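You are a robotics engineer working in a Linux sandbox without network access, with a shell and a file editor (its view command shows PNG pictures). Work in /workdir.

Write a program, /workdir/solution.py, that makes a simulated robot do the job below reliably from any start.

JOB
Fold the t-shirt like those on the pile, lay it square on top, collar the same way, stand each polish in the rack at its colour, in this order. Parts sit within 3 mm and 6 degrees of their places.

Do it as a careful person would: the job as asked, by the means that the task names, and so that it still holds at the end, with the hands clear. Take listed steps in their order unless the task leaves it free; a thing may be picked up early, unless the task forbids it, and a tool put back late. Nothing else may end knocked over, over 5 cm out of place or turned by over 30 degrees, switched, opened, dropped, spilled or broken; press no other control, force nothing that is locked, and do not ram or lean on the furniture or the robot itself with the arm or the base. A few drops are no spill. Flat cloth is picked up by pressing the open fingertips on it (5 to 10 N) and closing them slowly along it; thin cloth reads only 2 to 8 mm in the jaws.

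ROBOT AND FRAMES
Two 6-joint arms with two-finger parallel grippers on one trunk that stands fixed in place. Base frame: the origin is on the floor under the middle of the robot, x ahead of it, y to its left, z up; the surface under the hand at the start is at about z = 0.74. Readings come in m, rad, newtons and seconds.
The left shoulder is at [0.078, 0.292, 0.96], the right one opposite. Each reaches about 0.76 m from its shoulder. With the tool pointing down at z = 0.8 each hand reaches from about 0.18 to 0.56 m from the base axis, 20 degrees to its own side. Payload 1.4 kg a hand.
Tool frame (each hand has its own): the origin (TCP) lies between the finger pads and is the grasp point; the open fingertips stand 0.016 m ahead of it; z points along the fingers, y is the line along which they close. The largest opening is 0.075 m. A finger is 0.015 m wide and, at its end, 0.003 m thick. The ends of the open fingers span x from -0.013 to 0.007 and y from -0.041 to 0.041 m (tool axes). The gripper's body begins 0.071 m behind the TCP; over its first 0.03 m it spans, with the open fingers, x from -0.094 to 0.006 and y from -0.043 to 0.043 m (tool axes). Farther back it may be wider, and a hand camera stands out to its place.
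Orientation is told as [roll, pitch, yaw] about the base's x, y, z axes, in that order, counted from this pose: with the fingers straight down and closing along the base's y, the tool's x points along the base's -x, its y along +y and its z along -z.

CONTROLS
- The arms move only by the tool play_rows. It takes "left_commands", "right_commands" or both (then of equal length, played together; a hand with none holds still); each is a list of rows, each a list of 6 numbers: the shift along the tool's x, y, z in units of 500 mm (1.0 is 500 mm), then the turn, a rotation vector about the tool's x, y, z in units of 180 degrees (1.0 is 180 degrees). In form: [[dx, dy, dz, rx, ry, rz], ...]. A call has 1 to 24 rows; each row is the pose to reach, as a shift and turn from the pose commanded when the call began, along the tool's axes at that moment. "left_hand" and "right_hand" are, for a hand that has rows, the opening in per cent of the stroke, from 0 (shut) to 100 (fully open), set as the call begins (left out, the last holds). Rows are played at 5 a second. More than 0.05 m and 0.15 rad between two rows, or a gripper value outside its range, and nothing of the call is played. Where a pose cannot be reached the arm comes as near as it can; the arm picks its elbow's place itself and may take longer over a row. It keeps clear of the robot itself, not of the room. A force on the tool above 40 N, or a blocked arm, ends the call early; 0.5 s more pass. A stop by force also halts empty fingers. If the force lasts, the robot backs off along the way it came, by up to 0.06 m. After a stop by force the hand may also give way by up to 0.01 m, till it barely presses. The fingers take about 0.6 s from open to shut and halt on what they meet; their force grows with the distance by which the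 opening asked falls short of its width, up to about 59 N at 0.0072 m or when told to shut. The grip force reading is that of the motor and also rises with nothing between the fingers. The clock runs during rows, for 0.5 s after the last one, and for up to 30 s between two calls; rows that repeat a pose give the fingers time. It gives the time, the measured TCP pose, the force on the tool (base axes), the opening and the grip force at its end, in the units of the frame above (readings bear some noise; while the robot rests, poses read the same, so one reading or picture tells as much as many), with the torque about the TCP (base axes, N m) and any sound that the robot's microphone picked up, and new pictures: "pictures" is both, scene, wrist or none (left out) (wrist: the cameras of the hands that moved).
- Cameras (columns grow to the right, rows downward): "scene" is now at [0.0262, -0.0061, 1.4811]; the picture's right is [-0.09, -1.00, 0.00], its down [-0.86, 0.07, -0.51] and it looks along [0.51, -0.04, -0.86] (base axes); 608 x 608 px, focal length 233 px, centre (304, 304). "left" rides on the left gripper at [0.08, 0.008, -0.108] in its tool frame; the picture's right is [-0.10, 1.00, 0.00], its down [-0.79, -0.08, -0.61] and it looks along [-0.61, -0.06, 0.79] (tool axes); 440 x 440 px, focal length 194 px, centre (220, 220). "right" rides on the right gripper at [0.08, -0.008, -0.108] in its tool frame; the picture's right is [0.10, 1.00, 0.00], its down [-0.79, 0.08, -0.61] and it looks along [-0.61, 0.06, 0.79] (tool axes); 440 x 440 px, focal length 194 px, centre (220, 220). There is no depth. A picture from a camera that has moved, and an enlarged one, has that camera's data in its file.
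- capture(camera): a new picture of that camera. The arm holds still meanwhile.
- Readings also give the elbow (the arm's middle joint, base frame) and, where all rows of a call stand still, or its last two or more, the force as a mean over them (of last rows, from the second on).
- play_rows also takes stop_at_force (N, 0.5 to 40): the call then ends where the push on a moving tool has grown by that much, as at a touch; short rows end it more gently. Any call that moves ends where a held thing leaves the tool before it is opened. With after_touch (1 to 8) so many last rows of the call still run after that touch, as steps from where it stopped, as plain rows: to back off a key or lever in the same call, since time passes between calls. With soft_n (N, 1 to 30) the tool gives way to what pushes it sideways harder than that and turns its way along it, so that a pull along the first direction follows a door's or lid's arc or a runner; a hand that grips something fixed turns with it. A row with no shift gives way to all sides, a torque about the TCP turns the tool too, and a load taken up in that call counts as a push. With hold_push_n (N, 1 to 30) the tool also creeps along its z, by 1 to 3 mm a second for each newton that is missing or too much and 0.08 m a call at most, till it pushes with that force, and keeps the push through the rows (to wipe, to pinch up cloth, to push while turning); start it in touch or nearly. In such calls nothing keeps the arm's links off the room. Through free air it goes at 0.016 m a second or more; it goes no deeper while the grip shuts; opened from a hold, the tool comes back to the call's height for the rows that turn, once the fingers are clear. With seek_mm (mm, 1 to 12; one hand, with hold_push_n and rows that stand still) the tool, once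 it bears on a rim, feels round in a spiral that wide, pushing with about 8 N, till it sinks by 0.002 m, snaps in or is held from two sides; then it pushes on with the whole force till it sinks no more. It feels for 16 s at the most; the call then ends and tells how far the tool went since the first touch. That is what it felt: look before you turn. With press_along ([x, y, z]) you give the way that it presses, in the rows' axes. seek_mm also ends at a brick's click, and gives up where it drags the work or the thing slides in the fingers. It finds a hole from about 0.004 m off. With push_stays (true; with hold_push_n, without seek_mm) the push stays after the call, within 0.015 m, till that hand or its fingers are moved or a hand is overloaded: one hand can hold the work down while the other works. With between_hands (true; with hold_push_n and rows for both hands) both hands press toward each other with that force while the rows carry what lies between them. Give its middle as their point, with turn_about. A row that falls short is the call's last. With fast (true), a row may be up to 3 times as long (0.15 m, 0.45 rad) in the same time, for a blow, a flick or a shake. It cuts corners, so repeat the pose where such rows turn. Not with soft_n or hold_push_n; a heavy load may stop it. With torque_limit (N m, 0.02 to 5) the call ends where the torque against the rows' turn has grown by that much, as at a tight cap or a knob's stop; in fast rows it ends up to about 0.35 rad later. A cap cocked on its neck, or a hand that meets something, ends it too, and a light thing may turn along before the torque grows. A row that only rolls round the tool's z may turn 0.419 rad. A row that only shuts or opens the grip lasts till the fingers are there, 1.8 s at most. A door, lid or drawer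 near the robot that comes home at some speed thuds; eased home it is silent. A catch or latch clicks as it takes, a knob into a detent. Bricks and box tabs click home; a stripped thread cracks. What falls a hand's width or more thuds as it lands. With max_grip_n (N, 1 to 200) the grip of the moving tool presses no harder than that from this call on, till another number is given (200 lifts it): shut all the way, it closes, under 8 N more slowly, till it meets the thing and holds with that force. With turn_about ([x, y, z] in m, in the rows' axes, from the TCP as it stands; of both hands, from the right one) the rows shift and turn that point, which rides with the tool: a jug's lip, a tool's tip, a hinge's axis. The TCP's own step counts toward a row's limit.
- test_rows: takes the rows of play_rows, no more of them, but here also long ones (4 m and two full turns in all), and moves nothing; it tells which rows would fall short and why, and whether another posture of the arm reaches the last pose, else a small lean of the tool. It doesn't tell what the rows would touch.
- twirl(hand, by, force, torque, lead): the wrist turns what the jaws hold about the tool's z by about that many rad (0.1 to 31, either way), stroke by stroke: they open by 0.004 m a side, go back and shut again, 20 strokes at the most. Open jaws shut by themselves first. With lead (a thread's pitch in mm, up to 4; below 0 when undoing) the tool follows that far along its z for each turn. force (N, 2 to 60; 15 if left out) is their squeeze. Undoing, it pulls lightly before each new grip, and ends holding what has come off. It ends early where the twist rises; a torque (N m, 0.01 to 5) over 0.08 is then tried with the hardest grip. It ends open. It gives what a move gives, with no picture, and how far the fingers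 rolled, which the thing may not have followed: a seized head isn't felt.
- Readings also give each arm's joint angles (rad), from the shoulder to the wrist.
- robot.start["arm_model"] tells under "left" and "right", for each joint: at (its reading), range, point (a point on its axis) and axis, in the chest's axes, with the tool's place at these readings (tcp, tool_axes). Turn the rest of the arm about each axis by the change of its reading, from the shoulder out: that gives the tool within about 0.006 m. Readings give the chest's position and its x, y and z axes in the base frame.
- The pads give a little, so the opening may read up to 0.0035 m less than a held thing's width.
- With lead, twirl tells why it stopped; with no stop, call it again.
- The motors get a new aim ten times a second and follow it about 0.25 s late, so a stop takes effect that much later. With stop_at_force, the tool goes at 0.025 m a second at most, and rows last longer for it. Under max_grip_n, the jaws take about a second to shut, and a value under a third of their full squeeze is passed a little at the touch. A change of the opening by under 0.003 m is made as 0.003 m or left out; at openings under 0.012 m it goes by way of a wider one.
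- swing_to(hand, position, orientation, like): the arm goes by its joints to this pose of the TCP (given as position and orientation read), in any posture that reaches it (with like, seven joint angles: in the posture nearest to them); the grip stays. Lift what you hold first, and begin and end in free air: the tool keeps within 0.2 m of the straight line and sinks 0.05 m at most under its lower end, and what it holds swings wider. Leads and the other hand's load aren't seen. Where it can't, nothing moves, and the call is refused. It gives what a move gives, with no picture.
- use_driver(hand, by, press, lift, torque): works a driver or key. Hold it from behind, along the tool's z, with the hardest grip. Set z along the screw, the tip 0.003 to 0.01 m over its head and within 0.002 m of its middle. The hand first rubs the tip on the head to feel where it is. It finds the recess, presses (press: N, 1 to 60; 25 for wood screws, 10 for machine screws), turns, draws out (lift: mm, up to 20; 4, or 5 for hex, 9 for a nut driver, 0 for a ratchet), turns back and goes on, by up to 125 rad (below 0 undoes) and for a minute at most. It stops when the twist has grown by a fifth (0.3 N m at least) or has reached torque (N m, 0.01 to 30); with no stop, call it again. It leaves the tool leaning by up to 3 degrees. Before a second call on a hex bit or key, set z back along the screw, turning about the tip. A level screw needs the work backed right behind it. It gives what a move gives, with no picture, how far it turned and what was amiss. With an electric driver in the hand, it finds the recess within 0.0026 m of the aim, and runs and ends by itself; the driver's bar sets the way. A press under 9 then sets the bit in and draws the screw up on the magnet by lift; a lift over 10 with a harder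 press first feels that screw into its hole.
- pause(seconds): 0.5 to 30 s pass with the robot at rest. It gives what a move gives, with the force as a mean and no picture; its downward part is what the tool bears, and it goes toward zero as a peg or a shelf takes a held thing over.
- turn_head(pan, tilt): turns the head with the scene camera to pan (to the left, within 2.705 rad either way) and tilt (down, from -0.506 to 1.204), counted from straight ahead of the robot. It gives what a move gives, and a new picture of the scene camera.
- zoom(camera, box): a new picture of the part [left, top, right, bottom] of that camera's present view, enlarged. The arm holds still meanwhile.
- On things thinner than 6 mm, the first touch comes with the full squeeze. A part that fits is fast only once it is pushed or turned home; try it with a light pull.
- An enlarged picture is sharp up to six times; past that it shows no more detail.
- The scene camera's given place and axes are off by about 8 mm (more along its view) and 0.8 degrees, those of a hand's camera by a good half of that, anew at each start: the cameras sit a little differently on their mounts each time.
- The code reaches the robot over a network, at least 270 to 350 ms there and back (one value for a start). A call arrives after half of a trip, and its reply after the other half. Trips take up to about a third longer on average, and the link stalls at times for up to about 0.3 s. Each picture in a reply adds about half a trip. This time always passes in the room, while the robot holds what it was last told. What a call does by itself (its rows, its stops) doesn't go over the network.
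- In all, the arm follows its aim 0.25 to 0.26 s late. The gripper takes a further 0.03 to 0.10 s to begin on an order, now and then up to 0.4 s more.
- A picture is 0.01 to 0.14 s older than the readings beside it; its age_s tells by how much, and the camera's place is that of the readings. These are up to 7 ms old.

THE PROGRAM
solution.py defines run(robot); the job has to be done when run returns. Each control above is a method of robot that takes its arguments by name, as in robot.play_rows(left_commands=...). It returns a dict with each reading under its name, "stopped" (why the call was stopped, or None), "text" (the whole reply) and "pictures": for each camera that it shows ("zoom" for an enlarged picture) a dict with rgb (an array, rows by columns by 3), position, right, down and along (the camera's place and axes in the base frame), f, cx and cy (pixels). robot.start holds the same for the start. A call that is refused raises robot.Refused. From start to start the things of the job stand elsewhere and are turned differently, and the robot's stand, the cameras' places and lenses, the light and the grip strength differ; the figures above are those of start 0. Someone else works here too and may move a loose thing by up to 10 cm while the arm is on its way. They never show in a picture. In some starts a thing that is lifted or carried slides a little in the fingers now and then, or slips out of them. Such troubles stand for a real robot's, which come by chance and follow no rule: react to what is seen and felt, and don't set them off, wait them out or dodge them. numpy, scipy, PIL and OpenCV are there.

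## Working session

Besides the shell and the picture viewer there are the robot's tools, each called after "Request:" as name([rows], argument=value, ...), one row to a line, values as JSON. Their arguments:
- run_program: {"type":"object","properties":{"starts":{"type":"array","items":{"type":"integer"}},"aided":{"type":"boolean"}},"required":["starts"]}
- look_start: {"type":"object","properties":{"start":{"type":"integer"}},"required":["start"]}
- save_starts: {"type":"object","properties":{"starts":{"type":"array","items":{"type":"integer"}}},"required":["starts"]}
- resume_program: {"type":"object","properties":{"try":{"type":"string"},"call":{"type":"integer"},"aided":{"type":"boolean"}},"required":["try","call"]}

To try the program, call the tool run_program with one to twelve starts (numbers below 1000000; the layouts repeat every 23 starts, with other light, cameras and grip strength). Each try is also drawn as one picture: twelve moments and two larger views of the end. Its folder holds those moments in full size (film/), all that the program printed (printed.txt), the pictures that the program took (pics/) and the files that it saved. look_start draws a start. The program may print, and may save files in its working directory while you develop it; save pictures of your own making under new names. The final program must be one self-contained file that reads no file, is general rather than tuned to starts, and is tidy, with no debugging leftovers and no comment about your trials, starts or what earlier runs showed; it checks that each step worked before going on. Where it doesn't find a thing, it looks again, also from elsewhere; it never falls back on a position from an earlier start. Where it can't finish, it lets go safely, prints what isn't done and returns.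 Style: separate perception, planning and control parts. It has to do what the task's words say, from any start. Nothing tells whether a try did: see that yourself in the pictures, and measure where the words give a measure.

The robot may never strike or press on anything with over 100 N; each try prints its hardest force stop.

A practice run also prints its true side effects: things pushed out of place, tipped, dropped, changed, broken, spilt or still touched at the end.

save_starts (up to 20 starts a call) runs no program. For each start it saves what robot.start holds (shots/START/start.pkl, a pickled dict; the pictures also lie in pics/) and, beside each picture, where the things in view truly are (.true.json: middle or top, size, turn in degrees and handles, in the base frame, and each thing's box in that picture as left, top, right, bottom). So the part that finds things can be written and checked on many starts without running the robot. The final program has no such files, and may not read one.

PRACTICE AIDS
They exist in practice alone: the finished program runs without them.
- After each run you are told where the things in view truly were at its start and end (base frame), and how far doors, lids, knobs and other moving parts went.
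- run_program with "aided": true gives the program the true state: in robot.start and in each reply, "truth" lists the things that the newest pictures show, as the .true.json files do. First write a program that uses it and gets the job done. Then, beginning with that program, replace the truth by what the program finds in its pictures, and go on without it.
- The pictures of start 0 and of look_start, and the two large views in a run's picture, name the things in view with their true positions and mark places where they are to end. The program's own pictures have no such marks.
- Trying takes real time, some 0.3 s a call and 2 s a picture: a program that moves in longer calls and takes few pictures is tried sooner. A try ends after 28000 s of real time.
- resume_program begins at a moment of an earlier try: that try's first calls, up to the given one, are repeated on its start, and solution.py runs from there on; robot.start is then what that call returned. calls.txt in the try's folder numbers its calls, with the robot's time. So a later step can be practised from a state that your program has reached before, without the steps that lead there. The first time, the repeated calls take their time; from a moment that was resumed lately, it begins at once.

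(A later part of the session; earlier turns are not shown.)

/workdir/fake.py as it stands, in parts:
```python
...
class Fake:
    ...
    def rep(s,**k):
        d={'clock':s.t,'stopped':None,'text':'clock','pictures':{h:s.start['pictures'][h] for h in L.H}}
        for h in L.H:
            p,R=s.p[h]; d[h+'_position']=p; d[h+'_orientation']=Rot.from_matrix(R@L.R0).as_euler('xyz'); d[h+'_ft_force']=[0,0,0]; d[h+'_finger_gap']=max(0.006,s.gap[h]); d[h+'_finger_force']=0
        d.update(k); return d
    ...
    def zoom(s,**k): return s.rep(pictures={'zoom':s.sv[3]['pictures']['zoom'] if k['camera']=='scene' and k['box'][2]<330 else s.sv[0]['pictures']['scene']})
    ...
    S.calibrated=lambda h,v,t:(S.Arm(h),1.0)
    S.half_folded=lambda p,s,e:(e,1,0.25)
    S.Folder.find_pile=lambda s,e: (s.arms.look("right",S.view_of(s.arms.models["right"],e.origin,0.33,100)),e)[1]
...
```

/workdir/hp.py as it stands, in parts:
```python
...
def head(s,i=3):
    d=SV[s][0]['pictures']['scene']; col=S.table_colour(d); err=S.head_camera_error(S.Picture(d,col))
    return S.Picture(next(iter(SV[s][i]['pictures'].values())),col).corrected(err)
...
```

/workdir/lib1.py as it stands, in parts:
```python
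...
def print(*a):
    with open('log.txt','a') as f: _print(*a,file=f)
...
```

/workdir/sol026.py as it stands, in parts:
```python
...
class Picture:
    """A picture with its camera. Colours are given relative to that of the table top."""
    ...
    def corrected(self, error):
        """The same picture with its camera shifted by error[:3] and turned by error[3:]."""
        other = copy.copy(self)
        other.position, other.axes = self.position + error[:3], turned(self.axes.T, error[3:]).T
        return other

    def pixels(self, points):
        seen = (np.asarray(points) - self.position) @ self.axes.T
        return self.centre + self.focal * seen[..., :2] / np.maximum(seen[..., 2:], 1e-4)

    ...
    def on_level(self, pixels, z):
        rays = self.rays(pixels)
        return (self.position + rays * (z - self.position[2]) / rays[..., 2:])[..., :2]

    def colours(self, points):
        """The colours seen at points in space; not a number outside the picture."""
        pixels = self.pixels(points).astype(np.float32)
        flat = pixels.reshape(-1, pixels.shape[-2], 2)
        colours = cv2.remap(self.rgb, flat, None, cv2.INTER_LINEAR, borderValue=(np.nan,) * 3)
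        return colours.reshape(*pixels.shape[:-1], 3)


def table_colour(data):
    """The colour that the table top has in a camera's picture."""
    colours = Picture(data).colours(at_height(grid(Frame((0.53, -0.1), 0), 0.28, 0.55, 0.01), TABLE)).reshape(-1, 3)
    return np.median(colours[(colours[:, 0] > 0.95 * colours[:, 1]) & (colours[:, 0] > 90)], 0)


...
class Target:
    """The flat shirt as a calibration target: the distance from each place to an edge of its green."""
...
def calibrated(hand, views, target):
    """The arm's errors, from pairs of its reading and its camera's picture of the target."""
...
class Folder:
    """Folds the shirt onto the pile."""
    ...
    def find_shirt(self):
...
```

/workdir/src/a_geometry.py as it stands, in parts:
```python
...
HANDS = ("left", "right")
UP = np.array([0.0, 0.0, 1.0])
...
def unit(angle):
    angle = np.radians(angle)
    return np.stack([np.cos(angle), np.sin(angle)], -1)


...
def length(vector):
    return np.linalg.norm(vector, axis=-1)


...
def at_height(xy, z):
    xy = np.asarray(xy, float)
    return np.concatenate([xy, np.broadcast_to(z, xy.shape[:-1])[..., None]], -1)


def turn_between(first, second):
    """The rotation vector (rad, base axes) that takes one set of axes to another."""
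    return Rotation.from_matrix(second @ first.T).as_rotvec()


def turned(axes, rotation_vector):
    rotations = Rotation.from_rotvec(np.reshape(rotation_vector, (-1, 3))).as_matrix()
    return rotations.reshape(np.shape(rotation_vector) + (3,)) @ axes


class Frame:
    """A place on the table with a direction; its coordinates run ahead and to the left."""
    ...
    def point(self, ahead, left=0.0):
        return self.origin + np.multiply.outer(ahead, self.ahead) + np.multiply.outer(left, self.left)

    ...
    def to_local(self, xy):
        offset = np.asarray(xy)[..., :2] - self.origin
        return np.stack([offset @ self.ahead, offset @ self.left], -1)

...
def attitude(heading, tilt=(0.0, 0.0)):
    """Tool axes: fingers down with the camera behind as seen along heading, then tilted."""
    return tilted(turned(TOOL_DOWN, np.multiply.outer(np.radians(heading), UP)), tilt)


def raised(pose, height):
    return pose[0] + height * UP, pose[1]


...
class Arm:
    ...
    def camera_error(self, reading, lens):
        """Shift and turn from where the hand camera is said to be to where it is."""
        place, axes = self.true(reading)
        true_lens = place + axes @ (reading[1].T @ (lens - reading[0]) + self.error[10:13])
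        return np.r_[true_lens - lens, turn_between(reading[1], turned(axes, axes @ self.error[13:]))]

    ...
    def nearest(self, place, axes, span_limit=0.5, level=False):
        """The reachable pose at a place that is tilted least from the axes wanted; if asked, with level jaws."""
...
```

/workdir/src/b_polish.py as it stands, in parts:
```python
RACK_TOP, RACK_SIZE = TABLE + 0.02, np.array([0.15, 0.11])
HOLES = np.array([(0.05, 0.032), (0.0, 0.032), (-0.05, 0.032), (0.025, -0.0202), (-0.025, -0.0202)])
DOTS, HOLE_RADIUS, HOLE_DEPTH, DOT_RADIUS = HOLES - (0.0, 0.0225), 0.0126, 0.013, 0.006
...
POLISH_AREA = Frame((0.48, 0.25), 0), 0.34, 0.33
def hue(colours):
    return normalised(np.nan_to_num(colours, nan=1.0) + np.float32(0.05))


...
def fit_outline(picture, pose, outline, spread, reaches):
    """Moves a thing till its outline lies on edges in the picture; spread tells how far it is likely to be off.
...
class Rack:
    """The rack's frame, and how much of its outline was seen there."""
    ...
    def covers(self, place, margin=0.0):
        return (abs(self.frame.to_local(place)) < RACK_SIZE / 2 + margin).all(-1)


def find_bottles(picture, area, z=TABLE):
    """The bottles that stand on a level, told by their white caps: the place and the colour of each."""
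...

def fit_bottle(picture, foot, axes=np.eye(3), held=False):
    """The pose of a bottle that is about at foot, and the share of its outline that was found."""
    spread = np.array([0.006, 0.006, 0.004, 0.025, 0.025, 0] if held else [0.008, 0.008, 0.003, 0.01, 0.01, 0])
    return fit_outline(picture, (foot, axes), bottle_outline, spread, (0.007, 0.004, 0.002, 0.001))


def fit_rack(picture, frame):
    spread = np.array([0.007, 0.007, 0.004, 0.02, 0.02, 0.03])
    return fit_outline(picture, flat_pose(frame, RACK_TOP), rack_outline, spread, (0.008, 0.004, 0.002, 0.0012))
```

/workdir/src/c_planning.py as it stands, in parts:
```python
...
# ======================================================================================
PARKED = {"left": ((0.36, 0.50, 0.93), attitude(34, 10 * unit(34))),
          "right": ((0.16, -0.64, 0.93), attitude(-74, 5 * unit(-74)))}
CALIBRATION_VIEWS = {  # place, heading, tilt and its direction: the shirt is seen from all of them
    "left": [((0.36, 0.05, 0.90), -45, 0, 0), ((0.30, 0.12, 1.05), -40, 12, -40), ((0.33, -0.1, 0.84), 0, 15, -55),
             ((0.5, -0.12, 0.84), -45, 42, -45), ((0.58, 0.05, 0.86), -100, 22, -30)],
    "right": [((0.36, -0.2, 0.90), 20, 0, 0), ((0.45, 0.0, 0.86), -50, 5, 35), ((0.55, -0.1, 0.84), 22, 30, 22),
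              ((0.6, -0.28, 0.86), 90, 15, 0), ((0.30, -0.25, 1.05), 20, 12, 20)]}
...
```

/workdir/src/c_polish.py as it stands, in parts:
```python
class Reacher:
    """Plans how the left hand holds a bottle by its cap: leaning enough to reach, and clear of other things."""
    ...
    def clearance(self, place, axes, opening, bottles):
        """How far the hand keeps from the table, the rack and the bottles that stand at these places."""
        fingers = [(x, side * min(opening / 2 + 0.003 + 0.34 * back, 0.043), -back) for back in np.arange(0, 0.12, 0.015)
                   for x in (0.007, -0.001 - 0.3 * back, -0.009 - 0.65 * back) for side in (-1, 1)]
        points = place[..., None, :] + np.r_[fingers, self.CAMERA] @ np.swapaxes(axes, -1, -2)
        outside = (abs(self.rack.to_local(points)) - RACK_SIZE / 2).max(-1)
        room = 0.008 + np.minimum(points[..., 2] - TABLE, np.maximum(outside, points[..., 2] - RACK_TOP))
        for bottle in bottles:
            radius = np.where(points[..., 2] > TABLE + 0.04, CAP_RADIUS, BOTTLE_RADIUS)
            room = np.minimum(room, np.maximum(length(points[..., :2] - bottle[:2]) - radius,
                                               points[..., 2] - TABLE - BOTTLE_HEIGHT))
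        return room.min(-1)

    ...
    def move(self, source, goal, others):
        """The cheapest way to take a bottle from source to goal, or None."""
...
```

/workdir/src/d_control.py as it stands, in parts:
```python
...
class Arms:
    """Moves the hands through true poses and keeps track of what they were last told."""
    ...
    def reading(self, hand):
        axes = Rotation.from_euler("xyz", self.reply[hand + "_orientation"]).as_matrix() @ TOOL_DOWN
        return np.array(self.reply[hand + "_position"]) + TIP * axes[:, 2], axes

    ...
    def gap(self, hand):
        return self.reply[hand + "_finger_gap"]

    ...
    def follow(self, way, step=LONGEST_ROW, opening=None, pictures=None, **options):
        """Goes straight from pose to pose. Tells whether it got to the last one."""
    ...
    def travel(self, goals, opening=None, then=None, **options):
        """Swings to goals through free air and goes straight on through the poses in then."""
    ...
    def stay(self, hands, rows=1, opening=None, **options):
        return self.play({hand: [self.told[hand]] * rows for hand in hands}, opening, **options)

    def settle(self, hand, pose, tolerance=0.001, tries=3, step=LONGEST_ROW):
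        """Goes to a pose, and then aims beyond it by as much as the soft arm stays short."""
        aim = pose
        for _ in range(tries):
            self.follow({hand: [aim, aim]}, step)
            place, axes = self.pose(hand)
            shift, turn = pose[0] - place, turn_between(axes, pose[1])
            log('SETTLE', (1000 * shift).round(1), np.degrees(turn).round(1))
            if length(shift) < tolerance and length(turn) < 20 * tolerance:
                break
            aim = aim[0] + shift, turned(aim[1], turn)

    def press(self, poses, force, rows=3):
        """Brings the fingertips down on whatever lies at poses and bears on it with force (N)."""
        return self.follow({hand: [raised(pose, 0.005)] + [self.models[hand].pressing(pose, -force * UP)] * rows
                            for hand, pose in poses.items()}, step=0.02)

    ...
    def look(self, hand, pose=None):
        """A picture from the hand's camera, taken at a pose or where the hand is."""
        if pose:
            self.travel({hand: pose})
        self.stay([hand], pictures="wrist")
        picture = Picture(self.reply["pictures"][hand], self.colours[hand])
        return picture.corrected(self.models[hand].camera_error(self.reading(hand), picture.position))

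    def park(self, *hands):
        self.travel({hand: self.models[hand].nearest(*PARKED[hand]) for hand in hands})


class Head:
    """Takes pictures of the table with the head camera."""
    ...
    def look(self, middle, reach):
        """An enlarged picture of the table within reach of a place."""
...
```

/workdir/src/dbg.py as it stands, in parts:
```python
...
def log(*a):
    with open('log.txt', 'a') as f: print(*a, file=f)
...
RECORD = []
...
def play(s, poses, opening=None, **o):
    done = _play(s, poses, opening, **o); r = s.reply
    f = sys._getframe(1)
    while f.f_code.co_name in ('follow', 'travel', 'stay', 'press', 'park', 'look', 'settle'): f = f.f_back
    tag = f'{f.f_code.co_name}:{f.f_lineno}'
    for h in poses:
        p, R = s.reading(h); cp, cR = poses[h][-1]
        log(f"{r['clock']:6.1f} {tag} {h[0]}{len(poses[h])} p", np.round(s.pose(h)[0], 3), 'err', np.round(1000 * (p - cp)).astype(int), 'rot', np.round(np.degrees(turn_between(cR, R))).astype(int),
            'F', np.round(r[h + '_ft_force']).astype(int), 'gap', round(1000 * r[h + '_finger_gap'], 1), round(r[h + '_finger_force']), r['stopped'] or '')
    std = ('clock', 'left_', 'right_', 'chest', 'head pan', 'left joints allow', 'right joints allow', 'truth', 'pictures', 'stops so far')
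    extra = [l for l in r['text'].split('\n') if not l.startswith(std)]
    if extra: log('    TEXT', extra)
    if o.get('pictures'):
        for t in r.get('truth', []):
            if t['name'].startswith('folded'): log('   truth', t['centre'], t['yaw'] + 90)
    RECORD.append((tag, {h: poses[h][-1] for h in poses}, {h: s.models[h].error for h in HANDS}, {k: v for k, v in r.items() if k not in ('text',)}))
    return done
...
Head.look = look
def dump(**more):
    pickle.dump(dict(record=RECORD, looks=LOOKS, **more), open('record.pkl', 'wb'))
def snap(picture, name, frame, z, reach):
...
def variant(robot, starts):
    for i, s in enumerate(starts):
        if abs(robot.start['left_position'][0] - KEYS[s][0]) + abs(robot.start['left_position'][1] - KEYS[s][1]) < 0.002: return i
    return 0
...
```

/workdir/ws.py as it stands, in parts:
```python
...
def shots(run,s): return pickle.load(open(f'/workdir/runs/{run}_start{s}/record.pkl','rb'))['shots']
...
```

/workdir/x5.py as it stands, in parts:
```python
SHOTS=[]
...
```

```bash
cd /workdir; python3 - <<'E'
s=open('src/c_planning.py').read()
s=s.replace('"left": ((0.36, 0.50, 0.93), attitude(34, 10 * unit(34)))','"left": ((0.25, 0.58, 0.93), attitude(56, 5 * unit(56)))')
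open('src/c_planning.py','w').write(s)
s=open('src/d_control.py').read()
s=s.replace('''    def park(self''','''    def close_up(self, hand, point, reach):
        """An enlarged picture from the hand's camera of what is within reach of a point."""
        view = self.view(hand, self.reply["pictures"][hand])
        half = int(np.clip(view.focal * reach / length(point - view.position), 30, 220))
        column, row = np.clip(view.pixels(point), half, view.rgb.shape[0] - half).astype(int).tolist()
        reply = self.robot.zoom(camera=hand, box=[column - half, row - half, column + half, row + half])
        return self.view(hand, reply["pictures"]["zoom"])

    def view(self, hand, data):
        picture = Picture(data, self.colours[hand])
        return picture.corrected(self.models[hand].camera_error(self.reading(hand), picture.position))

    def park(self''')
s=s.replace('''        picture = Picture(self.reply["pictures"][hand], self.colours[hand])
        return picture.corrected(self.models[hand].camera_error(self.reading(hand), picture.position))

    def close''','''        return self.view(hand, self.reply["pictures"][hand])

    def close''')
open('src/d_control.py','w').write(s)
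s=open('src/b_polish.py').read()
s+='''

def bottles_by_colour(picture, rack, colours):
    """Where the foot of each bottle that is seen stands, by the number of its hole."""
    found = find_bottles(picture, POLISH_AREA)[:len(colours) + 2]
    if not found:
        return {}
    unlike = length(hue(colours)[:, None] - hue(np.array([bottle[1] for bottle in found])))
    feet = {}
    for hole, index in zip(*optimize.linear_sum_assignment(unlike - 0.2 * np.array([bottle[2] for bottle in found]))):
        if unlike[hole, index] < 0.2:
            cap = picture.pixels(found[index][0] + 0.044 * UP)
            seated, on_top = (at_height(picture.on_level(cap, z + 0.044), z) for z in (RACK_TOP - HOLE_DEPTH, RACK_TOP))
            feet[hole] = (seated if length(rack.seats - seated).min() < 0.005
                          else on_top if rack.covers(on_top) else found[index][0])
    return feet
'''
s=s.replace('''def fit_bottle(picture, foot, axes=np.eye(3), held=False):
    """The pose of a bottle that is about at foot, and the share of its outline that was found."""
    spread = np.array([0.006, 0.006, 0.004, 0.025, 0.025, 0] if held else [0.008, 0.008, 0.003, 0.01, 0.01, 0])
    return fit_outline(picture, (foot, axes), bottle_outline, spread, (0.007, 0.004, 0.002, 0.001))
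''','''def fit_bottle(picture, pose, rise, tilt):
    """A bottle's pose and the share of its outline that was found, given how unsure its height and tilt (rad) are."""
    spread = np.array([0.007, 0.007, rise, tilt, tilt, 0])
    return fit_outline(picture, pose, bottle_outline, spread, (0.007, 0.004, 0.002, 0.001, 0.0006))
''')
open('src/b_polish.py','w').write(s)
s=open('src/c_polish.py').read()
s=s.replace('self.rack.to_local(points)','self.rack.frame.to_local(points)')
s+='''

class Load:
    """How a bottle sits in the hand: its foot and axes, in the tool's axes."""

    def __init__(self, hand, bottle):
        self.foot, self.axes = (bottle[0] - hand[0]) @ hand[1], hand[1].T @ bottle[1]

    def bottle(self, hand):
        return hand[0] + hand[1] @ self.foot, hand[1] @ self.axes

    def hand(self, foot, axes):
        """The pose with these axes in which the bottle's foot is at a place."""
        return foot - axes @ self.foot, axes

    def moved(self, hand, shift, turn=np.zeros(3)):
        """A pose of the hand after the bottle has been shifted, and turned about its foot."""
        return self.hand(self.bottle(hand)[0] + shift, turned(hand[1], turn))
'''
open('src/c_polish.py','w').write(s)
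E
cat > src/e_polish.py <<'E'


class Racker:
    """Stands the polishes in the rack with the left hand."""
    SQUEEZE = 40

    def __init__(self, arms, head):
        self.arms, self.head = arms, head
        self.rack = self.colours = self.reacher = None
        self.feet = {}

    def survey(self):
        self.arms.park("left")
        picture = self.head.look(POLISH_AREA[0].origin, 0.36)
        self.rack = Rack(picture)
        if self.colours is None:
            self.colours = self.rack.colours
        self.feet = bottles_by_colour(picture, self.rack, self.colours)
        self.reacher = Reacher(self.arms.models["left"], self.rack)
        log('SURVEY', self.rack.frame, self.rack.likeness, {int(h): (f.round(3), (1000 * (f - self.rack.seats[h])).round()) for h, f in self.feet.items()})

    def others(self, hole):
        return [foot for other, foot in self.feet.items() if other != hole]

    def holding(self):
        return 0.01 < self.arms.gap("left") < 0.018

    def take(self, hole, move):
        """Picks a bottle up by its cap. Gives how it sits in the hand, or None if it was not there."""
        foot = self.feet[hole]
        pose = Reacher.pose(foot, move.pick, move.lean)
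        self.arms.travel({"left": raised(pose, Reacher.CARRY)}, Reacher.OPENING, then={"left": [raised(pose, 0.04)]})
        picture = self.arms.look("left")
        found = [place for place, colour, _ in find_bottles(picture, (Frame(foot, 0), 0.024, 0.024), foot[2])
                 if length(hue(colour) - hue(self.colours[hole])) < 0.25]
        (seen, _), share = fit_bottle(picture, (at_height((found + [foot])[0][:2] / 2 + foot[:2] / 2, foot[2]), np.eye(3)), 0.003, 0.01)
        log('PRE', hole, len(found), (1000 * (seen - foot)).round(1), round(share, 2)); keep('pre', self, picture, foot=foot, seen=seen)
        if not found and share < 0.6:
            return None
        pose = Reacher.pose(seen, move.pick, move.lean)
        self.arms.follow({"left": [raised(pose, 0.02), raised(pose, -0.002)]}, 0.02)
        self.arms.stay(["left"], opening=0.0, max_grip_n=self.SQUEEZE)
        load = Load(self.arms.pose("left"), (seen, np.eye(3)))
        log('LOAD', (1000 * (self.arms.pose('left')[0] - pose[0])).round(1))
        if not self.holding():
            self.arms.stay(["left"], opening=Reacher.OPENING)
        self.arms.follow({"left": [raised(pose, Reacher.CARRY)]}, 0.03)
        return load if self.holding() else None

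    def sight(self, hole, load, resting):
        """Where the hole's rim is and how the bottle sits, as the hand's camera sees them."""
        picture = self.arms.look("left")
        hand = self.arms.pose("left")
        (place, axes), share = fit_rack(picture, self.rack.frame)
        rim = place + axes @ np.r_[HOLES[hole], 0.0]
        guess, _ = fit_bottle(picture, load.bottle(hand), 0.004, 0.025)
        close = self.arms.close_up("left", guess[0] + 0.018 * UP, 0.032)
        bottle, part = free = fit_bottle(close, guess, 0.004, 0.025)
        if resting:
            ray = bottle[0] - picture.position
            bottle, part = fit_bottle(close, (bottle[0] + ray * (rim - bottle[0]) @ axes[:, 2] / (ray @ axes[:, 2]), bottle[1]), 0.0003, 0.025) if 0 else \
                fit_bottle(close, (bottle[0] + ray * ((rim - bottle[0]) @ axes[:, 2]) / (ray @ axes[:, 2]), bottle[1]), 0.0003, 0.025)
        log('SIGHT', hole, 'rim', (1000 * (rim - self.rack.seats[hole] - HOLE_DEPTH * UP)).round(1), round(share, 2), 'free', (1000 * (free[0][0] - rim)).round(1), round(free[1], 2),
            'rel', (1000 * (bottle[0] - rim)).round(1), 'tilt', np.degrees(np.cross(axes[:, 2], bottle[1][:, 2])).round(1), round(part, 2), 'moved', (1000 * (bottle[0] - load.bottle(hand)[0])).round(1))
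        keep('rest' if resting else 'hover', self, picture, close=close, rim=rim, bottle=bottle, rack_pose=(place, axes), hole=hole)
        return rim, axes[:, 2], Load(hand, bottle)

    def lower(self, load, style):
        aim = self.arms.aim("left")
        side = aim[1][:, 1]
        out = np.cross(side, UP)
        if style == 0:
            steps = [(-0.003 * i * UP, np.zeros(3)) for i in (1, 2, 3, 4, 5, 5)]
        elif style == 1:
            steps = [(-0.003 * i * UP, np.zeros(3)) for i in (1, 2, 3)]
            steps += [(at_height((0.001 + 0.004 * t) * unit(720 * t), -0.009 - 0.006 * t), np.zeros(3)) for t in np.linspace(0, 1, 16)]
            steps += [(-0.015 * UP - 0.002 * np.eye(3)[0], np.zeros(3)), (-0.015 * UP, np.zeros(3))]
        else:
            tilt = -np.radians(10) * out
            steps = [(a * side + b * out + z * UP, k * tilt) for a, b, z, k in
                     [(-0.003, 0, 0.002, 0.5), (-0.005, 0, 0.002, 1), (-0.005, 0, -0.002, 1), (-0.005, 0, -0.006, 1), (-0.005, 0, -0.009, 1), (-0.002, 0.002, -0.01, 1), (0.001, -0.002, -0.011, 1),
                      (0.004, 0.002, -0.012, 1), (0.006, -0.002, -0.012, 1), (0.006, 0.002, -0.013, 0.7), (0.005, -0.002, -0.014, 0.4), (0.003, 0.001, -0.015, 0.1), (0, 0, -0.015, 0), (-0.001, 0, -0.015, 0)]]
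        self.arms.follow({"left": [load.moved(aim, *step) for step in steps]})

    def stand(self, hole, move, load, style):
        """Lowers the bottle into its hole and lets go. Tells whether it went in."""
        pose = load.hand(self.rack.seats[hole], Reacher.pose(self.rack.seats[hole], move.put, move.lean)[1])
        self.arms.travel({"left": raised(pose, Reacher.CARRY)}, then={"left": [raised(pose, 0.045)]})
        self.arms.follow({"left": [raised(pose, 0.025)]}, 0.01)
        axes = pose[1]
        for attempt in range(5):
            if not self.holding():
                return False
            rim, upright, load = self.sight(hole, load, attempt > 0)
            tilt = np.cross(load.bottle((rim, axes))[1][:, 2], upright)
            if length(tilt) > 0.035:
                axes = turned(axes, tilt * (1 - 0.02 / length(tilt)))
            if attempt:
                self.arms.follow({"left": [load.hand(rim + 0.014 * UP, axes)]}, 0.01)
            self.arms.settle("left", load.hand(rim + 0.004 * UP, axes), 0.0007, 4, 0.004)
            self.lower(load, style)
            off = load.bottle(self.arms.pose("left"))[0] - rim
            log('TRY', style, attempt, 'lean', move.lean, (1000 * off).round(1), 'IN' if off[2] < -0.004 else 'RIM')
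            if off[2] < -0.004:
                self.arms.follow({"left": [raised(self.arms.aim("left"), -0.005)]}, 0.003)
                keep('in', self, self.arms.look('left'))
                break
        self.arms.stay(["left"], 2, opening=Reacher.RELEASE)
        self.arms.follow({"left": [raised(pose, 0.03), raised(pose, Reacher.CARRY)]}, 0.02)
        return off[2] < -0.004
E
python3 - <<'E'
s=open('/workdir/src/e_polish.py').read()
a=s.index("            bottle, part = fit_bottle(close, (bottle[0] + ray * (rim"); b=s.index("        log('SIGHT'")
s=s[:a]+"            bottle, part = fit_bottle(close, (bottle[0] + ray * ((rim - bottle[0]) @ axes[:, 2]) / (ray @ axes[:, 2]), bottle[1]), 0.0003, 0.025)\n"+s[b:]
open('/workdir/src/e_polish.py','w').write(s)
s=open('/workdir/src/d_control.py').read()
a=s.index('    def settle'); b=s.index('    def press')
s=s[:a]+'''    def settle(self, hand, pose, tolerance, tries, step):
        """Comes down to a pose, and aims sideways of it by as much as the soft arm stays off."""
        aim = raised(pose, -0.002)
        for _ in range(tries):
            self.follow({hand: [aim] * 3}, step)
            off = (pose[0] - self.pose(hand)[0]) * (1, 1, 0)
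            log('SETTLE', (1000 * (pose[0] - self.pose(hand)[0])).round(1), np.degrees(turn_between(self.pose(hand)[1], pose[1])).round(1))
            if length(off) < tolerance:
                break
            aim = aim[0] + off, aim[1]

'''+s[b:]
open('/workdir/src/d_control.py','w').write(s)
s=open('/workdir/src/dbg.py').read()
s=s.replace("def dump(",'''SHOTS = []
def plain(p): return dict(rgb=np.clip(p.rgb * 150, 0, 255).round().astype(np.uint8), position=p.position, right=p.axes[0], down=p.axes[1], along=p.axes[2], f=p.focal, cx=p.centre[0] + 0.5, cy=p.centre[1] + 0.5)
def keep(tag, job, picture, **more):
    SHOTS.append(dict(tag=tag, picture=plain(picture), hand=job.arms.pose('left'), clock=job.arms.reply['clock'], **{k: plain(v) if isinstance(v, Picture) else v for k, v in more.items()}))
def calibrate_left(arms, f):
    target = Target(f.find_shirt(), f.shirt); hand = 'left'; shots = []
    for place, heading, tilt, towards in CALIBRATION_VIEWS[hand]:
        arms.travel({hand: arms.models[hand].nearest(place, attitude(heading, tilt * unit(towards)))})
        arms.stay([hand], pictures="wrist"); shots.append((arms.reading(hand), arms.reply["pictures"][hand]))
    colour = table_colour(shots[0][1])
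    arms.models[hand], agreement = calibrated(hand, [(reading, Picture(data, colour)) for reading, data in shots], target); arms.colours[hand] = colour
def dump(''').replace("dict(record=RECORD,","dict(shots=SHOTS, record=RECORD,").replace("if t['name'].startswith('folded'): log","if t['name'].startswith('folded') and f.f_code.co_name not in ('take', 'sight', 'stand'): log",1)
open('/workdir/src/dbg.py','w').write(s)
E
cat > x6.py <<'E'
def run(robot):
    try:
        arms = Arms(robot); arms.park(*HANDS); head = Head(robot); f = Folder(arms, head)
        calibrate_left(arms, f)
        r = Racker(arms, head); r.survey(); k = variant(robot, [0, 5, 14, 12, 2, 9, 17, 6, 3, 21, 22, 11])
        for n, h in enumerate(np.argsort(-length(r.rack.seats[:, :2] - r.reacher.arm.waist[:2]))):
            m = r.reacher.move(r.feet[h], r.rack.seats[h], r.others(h)); log('MOVE', h, m)
            if m is None: continue
            load = r.take(h, m)
            if load and r.stand(h, m, load, (k + n) % 3): r.feet[h] = r.rack.seats[h]
            else: r.survey()
        r.survey()
    except Exception: log(traceback.format_exc()); print(traceback.format_exc()[-300:])
    dump()
E
./mk.sh x6.py; sed -i "s|S.half_folded=|S.find_bottles0=S.find_bottles; S.fit_bottle=lambda p,pose,*a:(pose,0.9); S.fit_rack=lambda p,f:(S.flat_pose(f,0.76),0.9); S.half_folded=|; s|max(0.006,s.gap\[h\])|max(0.014 if h=='left' else 0.006,s.gap[h])|; s|D<0.2 |D<0.17 |; s|D>0.51 |D>0.512 |" fake.py; python3 fake.py 0 5; grep -c TRY /tmp/log.txt; grep TRY /tmp/log.txt
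```

```text
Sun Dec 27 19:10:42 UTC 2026
start 0
  time 153
start 5
  time 157
5
TRY 1 0 lean 50.0 [  0.  -0. -13.] IN
TRY 2 0 lean 46.0 [  0.1  -1.  -13. ] IN
TRY 0 0 lean 44.0 [ -0.  -0. -13.] IN
TRY 1 0 lean 36.0 [ -0.  -0. -13.] IN
TRY 2 0 lean 32.0 [  0.1  -1.  -13. ] IN
```

Request:
run_program(starts=[0,5,14,12,2,9,17,6,3], aided=true)

```text
start 0: the program ran to its end; ended at 151 s after 82 calls; force stops 0; side effects: none; picture: runs/028_start0/film.png
truly, at the start (base frame, m): green t-shirt middle [0.524, -0.14, 0.742], its own corners (two of the hem, then the upper outer ends) [[0.264, 0.042, 0.742], [0.264, -0.322, 0.743], [0.651, -0.415, 0.743], [0.651, 0.134, 0.743]], the middle of its top edge [0.748, -0.14, 0.742], 100% lying open; party rack middle [0.665, 0.279, 0.75], turned -38.0 degrees; party polish middle [0.597, 0.154, 0.766], turned -81.0 degrees; party polish middle [0.514, 0.343, 0.766], turned 145.0 degrees; party polish middle [0.514, 0.15, 0.766], turned -52.0 degrees; party polish middle [0.415, 0.123, 0.766], turned -143.0 degrees; party polish middle [0.452, 0.228, 0.766], turned 179.0 degrees
truly, at the end (base frame, m): green t-shirt middle [0.524, -0.14, 0.742], its own corners (two of the hem, then the upper outer ends) [[0.264, 0.042, 0.742], [0.264, -0.322, 0.743], [0.651, -0.415, 0.743], [0.651, 0.134, 0.743]], the middle of its top edge [0.748, -0.14, 0.742], 100% lying open; party rack middle [0.665, 0.279, 0.75], turned -38.0 degrees; party polish middle [0.597, 0.154, 0.766], turned -81.0 degrees; party polish middle [0.514, 0.343, 0.766], turned 145.0 degrees; party polish middle [0.724, 0.273, 0.776], turned -37.0 degrees; party polish middle [0.376, 0.138, 0.752], turned -115.0 degrees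; party polish middle [0.452, 0.23, 0.766], turned -180.0 degrees; folded green t-shirt middle [0.472, -0.57, 0.771], turned -85.0 degrees; folded green t-shirt middle [0.473, -0.563, 0.75], turned -87.0 degrees

start 5: the program ran to its end; ended at 237 s after 130 calls; force stops 0; side effects: none; picture: runs/028_start5/film.png
truly, at the start (base frame, m): green t-shirt middle [0.474, -0.14, 0.742], its own corners (two of the hem, then the upper outer ends) [[0.214, 0.042, 0.742], [0.214, -0.322, 0.743], [0.601, -0.415, 0.743], [0.601, 0.134, 0.743]], the middle of its top edge [0.698, -0.14, 0.742], 100% lying open; party rack middle [0.706, 0.308, 0.75], turned 113.0 degrees; party polish middle [0.354, 0.146, 0.766], turned -64.0 degrees; party polish middle [0.568, 0.283, 0.766], turned 169.0 degrees; party polish middle [0.23, 0.141, 0.766], turned 128.0 degrees; party polish middle [0.492, 0.351, 0.766], turned 132.0 degrees; party polish middle [0.48, 0.203, 0.766], turned 23.0 degrees
truly, at the end (base frame, m): green t-shirt middle [0.474, -0.14, 0.742], its own corners (two of the hem, then the upper outer ends) [[0.214, 0.042, 0.742], [0.214, -0.322, 0.743], [0.601, -0.415, 0.743], [0.601, 0.134, 0.743]], the middle of its top edge [0.698, -0.14, 0.742], 100% lying open; party rack middle [0.706, 0.308, 0.75], turned 113.0 degrees; party polish middle [0.683, 0.253, 0.775], turned -7.0 degrees; party polish middle [0.678, 0.295, 0.776], turned 171.0 degrees; party polish middle [0.669, 0.336, 0.786], turned -133.0 degrees; party polish middle [0.735, 0.292, 0.776], turned 115.0 degrees; party polish middle [0.716, 0.339, 0.776], turned 40.0 degrees; folded green t-shirt middle [0.455, -0.578, 0.771], turned -119.0 degrees;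 folded green t-shirt middle [0.455, -0.569, 0.75], turned -122.0 degrees

start 14: the program ran to its end; ended at 226 s after 132 calls; force stops 0; side effects: none; picture: runs/028_start14/film.png
truly, at the start (base frame, m): green t-shirt middle [0.524, -0.14, 0.742], its own corners (two of the hem, then the upper outer ends) [[0.264, 0.042, 0.742], [0.264, -0.322, 0.743], [0.651, -0.414, 0.743], [0.651, 0.134, 0.743]], the middle of its top edge [0.748, -0.14, 0.742], 100% lying open; party rack middle [0.691, 0.243, 0.75], turned 53.0 degrees; party polish middle [0.53, 0.161, 0.766], turned -1.0 degrees; party polish middle [0.564, 0.279, 0.766], turned 105.0 degrees; party polish middle [0.502, 0.3, 0.766], turned 22.0 degrees; party polish middle [0.465, 0.142, 0.766], turned -83.0 degrees; party polish middle [0.509, 0.206, 0.766], turned -61.0 degrees
truly, at the end (base frame, m): green t-shirt middle [0.524, -0.14, 0.742], its own corners (two of the hem, then the upper outer ends) [[0.264, 0.042, 0.742], [0.264, -0.322, 0.743], [0.651, -0.414, 0.743], [0.651, 0.134, 0.743]], the middle of its top edge [0.748, -0.14, 0.742], 100% lying open; party rack middle [0.692, 0.243, 0.75], turned 53.0 degrees; party polish middle [0.637, 0.223, 0.776], turned 8.0 degrees; party polish middle [0.668, 0.262, 0.776], turned 103.0 degrees; party polish middle [0.698, 0.302, 0.776], turned 22.0 degrees; party polish middle [0.694, 0.211, 0.776], turned -59.0 degrees; party polish middle [0.724, 0.251, 0.776], turned -74.0 degrees; folded green t-shirt middle [0.508, -0.562, 0.771], turned -100.0 degrees; folded green t-shirt middle [0.506, -0.565, 0.75], turned -102.0 degrees

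start 12: the program ran to its end; ended at 334 s after 191 calls; force stops 0; side effects: none; picture: runs/028_start12/film.png
truly, at the start (base frame, m): green t-shirt middle [0.474, -0.14, 0.742], its own corners (two of the hem, then the upper outer ends) [[0.214, 0.042, 0.742], [0.214, -0.322, 0.743], [0.601, -0.415, 0.743], [0.601, 0.134, 0.743]], the middle of its top edge [0.698, -0.14, 0.742], 100% lying open; party rack middle [0.578, 0.24, 0.75], turned -70.0 degrees; party polish middle [0.351, 0.175, 0.766], turned -170.0 degrees; party polish middle [0.365, 0.271, 0.766], turned -148.0 degrees; party polish middle [0.305, 0.34, 0.766], turned 134.0 degrees; party polish middle [0.303, 0.128, 0.766], turned 121.0 degrees; party polish middle [0.313, 0.225, 0.766], turned -105.0 degrees
truly, at the end (base frame, m): green t-shirt middle [0.474, -0.14, 0.742], its own corners (two of the hem, then the upper outer ends) [[0.214, 0.042, 0.742], [0.214, -0.322, 0.743], [0.601, -0.415, 0.743], [0.601, 0.134, 0.743]], the middle of its top edge [0.698, -0.14, 0.742], 100% lying open; party rack middle [0.578, 0.24, 0.75], turned -70.0 degrees; party polish middle [0.581, 0.301, 0.779], turned -137.0 degrees; party polish middle [0.607, 0.249, 0.776], turned -148.0 degrees; party polish middle [0.625, 0.203, 0.776], turned 75.0 degrees; party polish middle [0.537, 0.265, 0.773], turned 119.0 degrees; party polish middle [0.563, 0.211, 0.778], turned -82.0 degrees; folded green t-shirt middle [0.402, -0.561, 0.771], turned -88.0 degrees; folded green t-shirt middle [0.399, -0.556, 0.75], turned -90.0 degrees

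start 2: the program ran to its end; ended at 220 s after 125 calls; force stops 0; side effects: none; picture: runs/028_start2/film.png
truly, at the start (base frame, m): green t-shirt middle [0.524, -0.14, 0.742], its own corners (two of the hem, then the upper outer ends) [[0.264, 0.042, 0.742], [0.264, -0.322, 0.743], [0.651, -0.414, 0.743], [0.651, 0.134, 0.743]], the middle of its top edge [0.748, -0.14, 0.742], 100% lying open; party rack middle [0.618, 0.291, 0.75], turned 122.0 degrees; party polish middle [0.403, 0.13, 0.766], turned -125.0 degrees; party polish middle [0.461, 0.252, 0.766], turned -101.0 degrees; party polish middle [0.411, 0.31, 0.766], turned 132.0 degrees; party polish middle [0.454, 0.127, 0.766], turned 166.0 degrees; party polish middle [0.298, 0.149, 0.766], turned 95.0 degrees
truly, at the end (base frame, m): green t-shirt middle [0.524, -0.14, 0.742], its own corners (two of the hem, then the upper outer ends) [[0.264, 0.042, 0.742], [0.264, -0.322, 0.743], [0.651, -0.414, 0.743], [0.651, 0.134, 0.743]], the middle of its top edge [0.748, -0.14, 0.742], 100% lying open; party rack middle [0.618, 0.291, 0.75], turned 122.0 degrees; party polish middle [0.619, 0.232, 0.776], turned -106.0 degrees; party polish middle [0.592, 0.274, 0.776], turned -87.0 degrees; party polish middle [0.565, 0.317, 0.776], turned 141.0 degrees; party polish middle [0.65, 0.28, 0.776], turned -172.0 degrees; party polish middle [0.624, 0.323, 0.776], turned 148.0 degrees; folded green t-shirt middle [0.417, -0.561, 0.771], turned -93.0 degrees; folded green t-shirt middle [0.414, -0.561, 0.75], turned -96.0 degrees

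start 9: the program ran to its end; ended at 258 s after 140 calls; force stops 0; side effects: none; picture: runs/028_start9/film.png
truly, at the start (base frame, m): green t-shirt middle [0.524, -0.14, 0.742], its own corners (two of the hem, then the upper outer ends) [[0.264, 0.042, 0.742], [0.264, -0.322, 0.743], [0.651, -0.415, 0.743], [0.651, 0.134, 0.743]], the middle of its top edge [0.748, -0.14, 0.742], 100% lying open; party rack middle [0.65, 0.244, 0.75], turned -108.0 degrees; party polish middle [0.386, 0.123, 0.766], turned -107.0 degrees; party polish middle [0.456, 0.318, 0.766], turned 63.0 degrees; party polish middle [0.354, 0.316, 0.766], turned -3.0 degrees; party polish middle [0.526, 0.242, 0.766], turned 148.0 degrees; party polish middle [0.423, 0.267, 0.766], turned 16.0 degrees
truly, at the end (base frame, m): green t-shirt middle [0.524, -0.14, 0.742], its own corners (two of the hem, then the upper outer ends) [[0.264, 0.042, 0.742], [0.264, -0.322, 0.743], [0.651, -0.415, 0.743], [0.651, 0.134, 0.743]], the middle of its top edge [0.748, -0.14, 0.742], 100% lying open; party rack middle [0.651, 0.244, 0.75], turned -108.0 degrees; party polish middle [0.696, 0.282, 0.776], turned -80.0 degrees; party polish middle [0.68, 0.234, 0.776], turned 74.0 degrees; party polish middle [0.664, 0.187, 0.776], turned -16.0 degrees; party polish middle [0.639, 0.274, 0.776], turned 151.0 degrees; party polish middle [0.623, 0.227, 0.776], turned 13.0 degrees; folded green t-shirt middle [0.526, -0.581, 0.771], turned -109.0 degrees; folded green t-shirt middle [0.524, -0.576, 0.75], turned -112.0 degrees

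start 17: the program ran to its end; ended at 285 s after 163 calls; force stops 0; side effects: none; picture: runs/028_start17/film.png
truly, at the start (base frame, m): green t-shirt middle [0.524, -0.14, 0.742], its own corners (two of the hem, then the upper outer ends) [[0.264, 0.042, 0.742], [0.264, -0.322, 0.743], [0.651, -0.415, 0.743], [0.651, 0.134, 0.743]], the middle of its top edge [0.748, -0.14, 0.742], 100% lying open; party rack middle [0.685, 0.256, 0.75], turned -33.0 degrees; party polish middle [0.505, 0.189, 0.766], turned -81.0 degrees; party polish middle [0.549, 0.368, 0.766], turned 97.0 degrees; party polish middle [0.469, 0.283, 0.766], turned 82.0 degrees; party polish middle [0.448, 0.129, 0.766], turned 153.0 degrees; party polish middle [0.482, 0.07, 0.766], turned -108.0 degrees
truly, at the end (base frame, m): green t-shirt middle [0.524, -0.14, 0.742], its own corners (two of the hem, then the upper outer ends) [[0.264, 0.042, 0.742], [0.264, -0.322, 0.743], [0.651, -0.415, 0.743], [0.651, 0.134, 0.743]], the middle of its top edge [0.748, -0.14, 0.742], 100% lying open; party rack middle [0.685, 0.256, 0.75], turned -33.0 degrees; party polish middle [0.66, 0.309, 0.776], turned -65.0 degrees; party polish middle [0.702, 0.282, 0.776], turned 87.0 degrees; party polish middle [0.729, 0.257, 0.774], turned 92.0 degrees; party polish middle [0.652, 0.252, 0.776], turned 173.0 degrees; party polish middle [0.694, 0.226, 0.776], turned -86.0 degrees; folded green t-shirt middle [0.48, -0.57, 0.771], turned -88.0 degrees; folded green t-shirt middle [0.478, -0.566, 0.75], turned -90.0 degrees

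start 6: the program ran to its end; ended at 282 s after 155 calls; force stops 0; side effects: none; picture: runs/028_start6/film.png
truly, at the start (base frame, m): green t-shirt middle [0.474, -0.14, 0.742], its own corners (two of the hem, then the upper outer ends) [[0.214, 0.042, 0.742], [0.214, -0.322, 0.743], [0.601, -0.415, 0.743], [0.601, 0.134, 0.743]], the middle of its top edge [0.698, -0.14, 0.742], 100% lying open; party rack middle [0.658, 0.25, 0.75], turned -2.0 degrees; party polish middle [0.483, 0.172, 0.766], turned 52.0 degrees; party polish middle [0.375, 0.39, 0.766], turned -83.0 degrees; party polish middle [0.322, 0.253, 0.766], turned 37.0 degrees; party polish middle [0.446, 0.102, 0.766], turned 98.0 degrees; party polish middle [0.302, 0.154, 0.766], turned -87.0 degrees
truly, at the end (base frame, m): green t-shirt middle [0.474, -0.14, 0.742], its own corners (two of the hem, then the upper outer ends) [[0.214, 0.042, 0.742], [0.214, -0.322, 0.743], [0.601, -0.415, 0.743], [0.601, 0.134, 0.743]], the middle of its top edge [0.698, -0.14, 0.742], 100% lying open; party rack middle [0.658, 0.25, 0.75], turned -2.0 degrees; party polish middle [0.618, 0.272, 0.786], turned 67.0 degrees; party polish middle [0.66, 0.281, 0.776], turned -101.0 degrees; party polish middle [0.72, 0.277, 0.786], turned 97.0 degrees; party polish middle [0.633, 0.23, 0.776], turned 118.0 degrees; party polish middle [0.683, 0.229, 0.776], turned -21.0 degrees; folded green t-shirt middle [0.4, -0.562, 0.771], turned -108.0 degrees; folded green t-shirt middle [0.399, -0.559, 0.75], turned -110.0 degrees

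start 3: the program ran to its end; ended at 224 s after 124 calls; force stops 0; side effects: none; picture: runs/028_start3/film.png
truly, at the start (base frame, m): green t-shirt middle [0.524, -0.19, 0.742], its own corners (two of the hem, then the upper outer ends) [[0.264, -0.008, 0.742], [0.264, -0.372, 0.743], [0.651, -0.464, 0.743], [0.651, 0.084, 0.743]], the middle of its top edge [0.748, -0.19, 0.742], 100% lying open; party rack middle [0.646, 0.189, 0.75], turned -76.0 degrees; party polish middle [0.464, 0.069, 0.766], turned 118.0 degrees; party polish middle [0.522, 0.242, 0.766], turned 92.0 degrees; party polish middle [0.411, 0.251, 0.766], turned 106.0 degrees; party polish middle [0.507, 0.193, 0.766], turned -79.0 degrees; party polish middle [0.322, 0.105, 0.766], turned -50.0 degrees
truly, at the end (base frame, m): green t-shirt middle [0.524, -0.19, 0.742], its own corners (two of the hem, then the upper outer ends) [[0.264, -0.008, 0.742], [0.264, -0.372, 0.743], [0.651, -0.464, 0.743], [0.651, 0.084, 0.743]], the middle of its top edge [0.748, -0.19, 0.742], 100% lying open; party rack middle [0.646, 0.189, 0.75], turned -76.0 degrees; party polish middle [0.665, 0.245, 0.776], turned 142.0 degrees; party polish middle [0.677, 0.196, 0.776], turned 109.0 degrees; party polish middle [0.695, 0.142, 0.786], turned 120.0 degrees; party polish middle [0.621, 0.209, 0.776], turned -74.0 degrees; party polish middle [0.633, 0.16, 0.776], turned -27.0 degrees; folded green t-shirt middle [0.44, -0.597, 0.771], turned -96.0 degrees; folded green t-shirt middle [0.438, -0.599, 0.75], turned -99.0 degrees
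```

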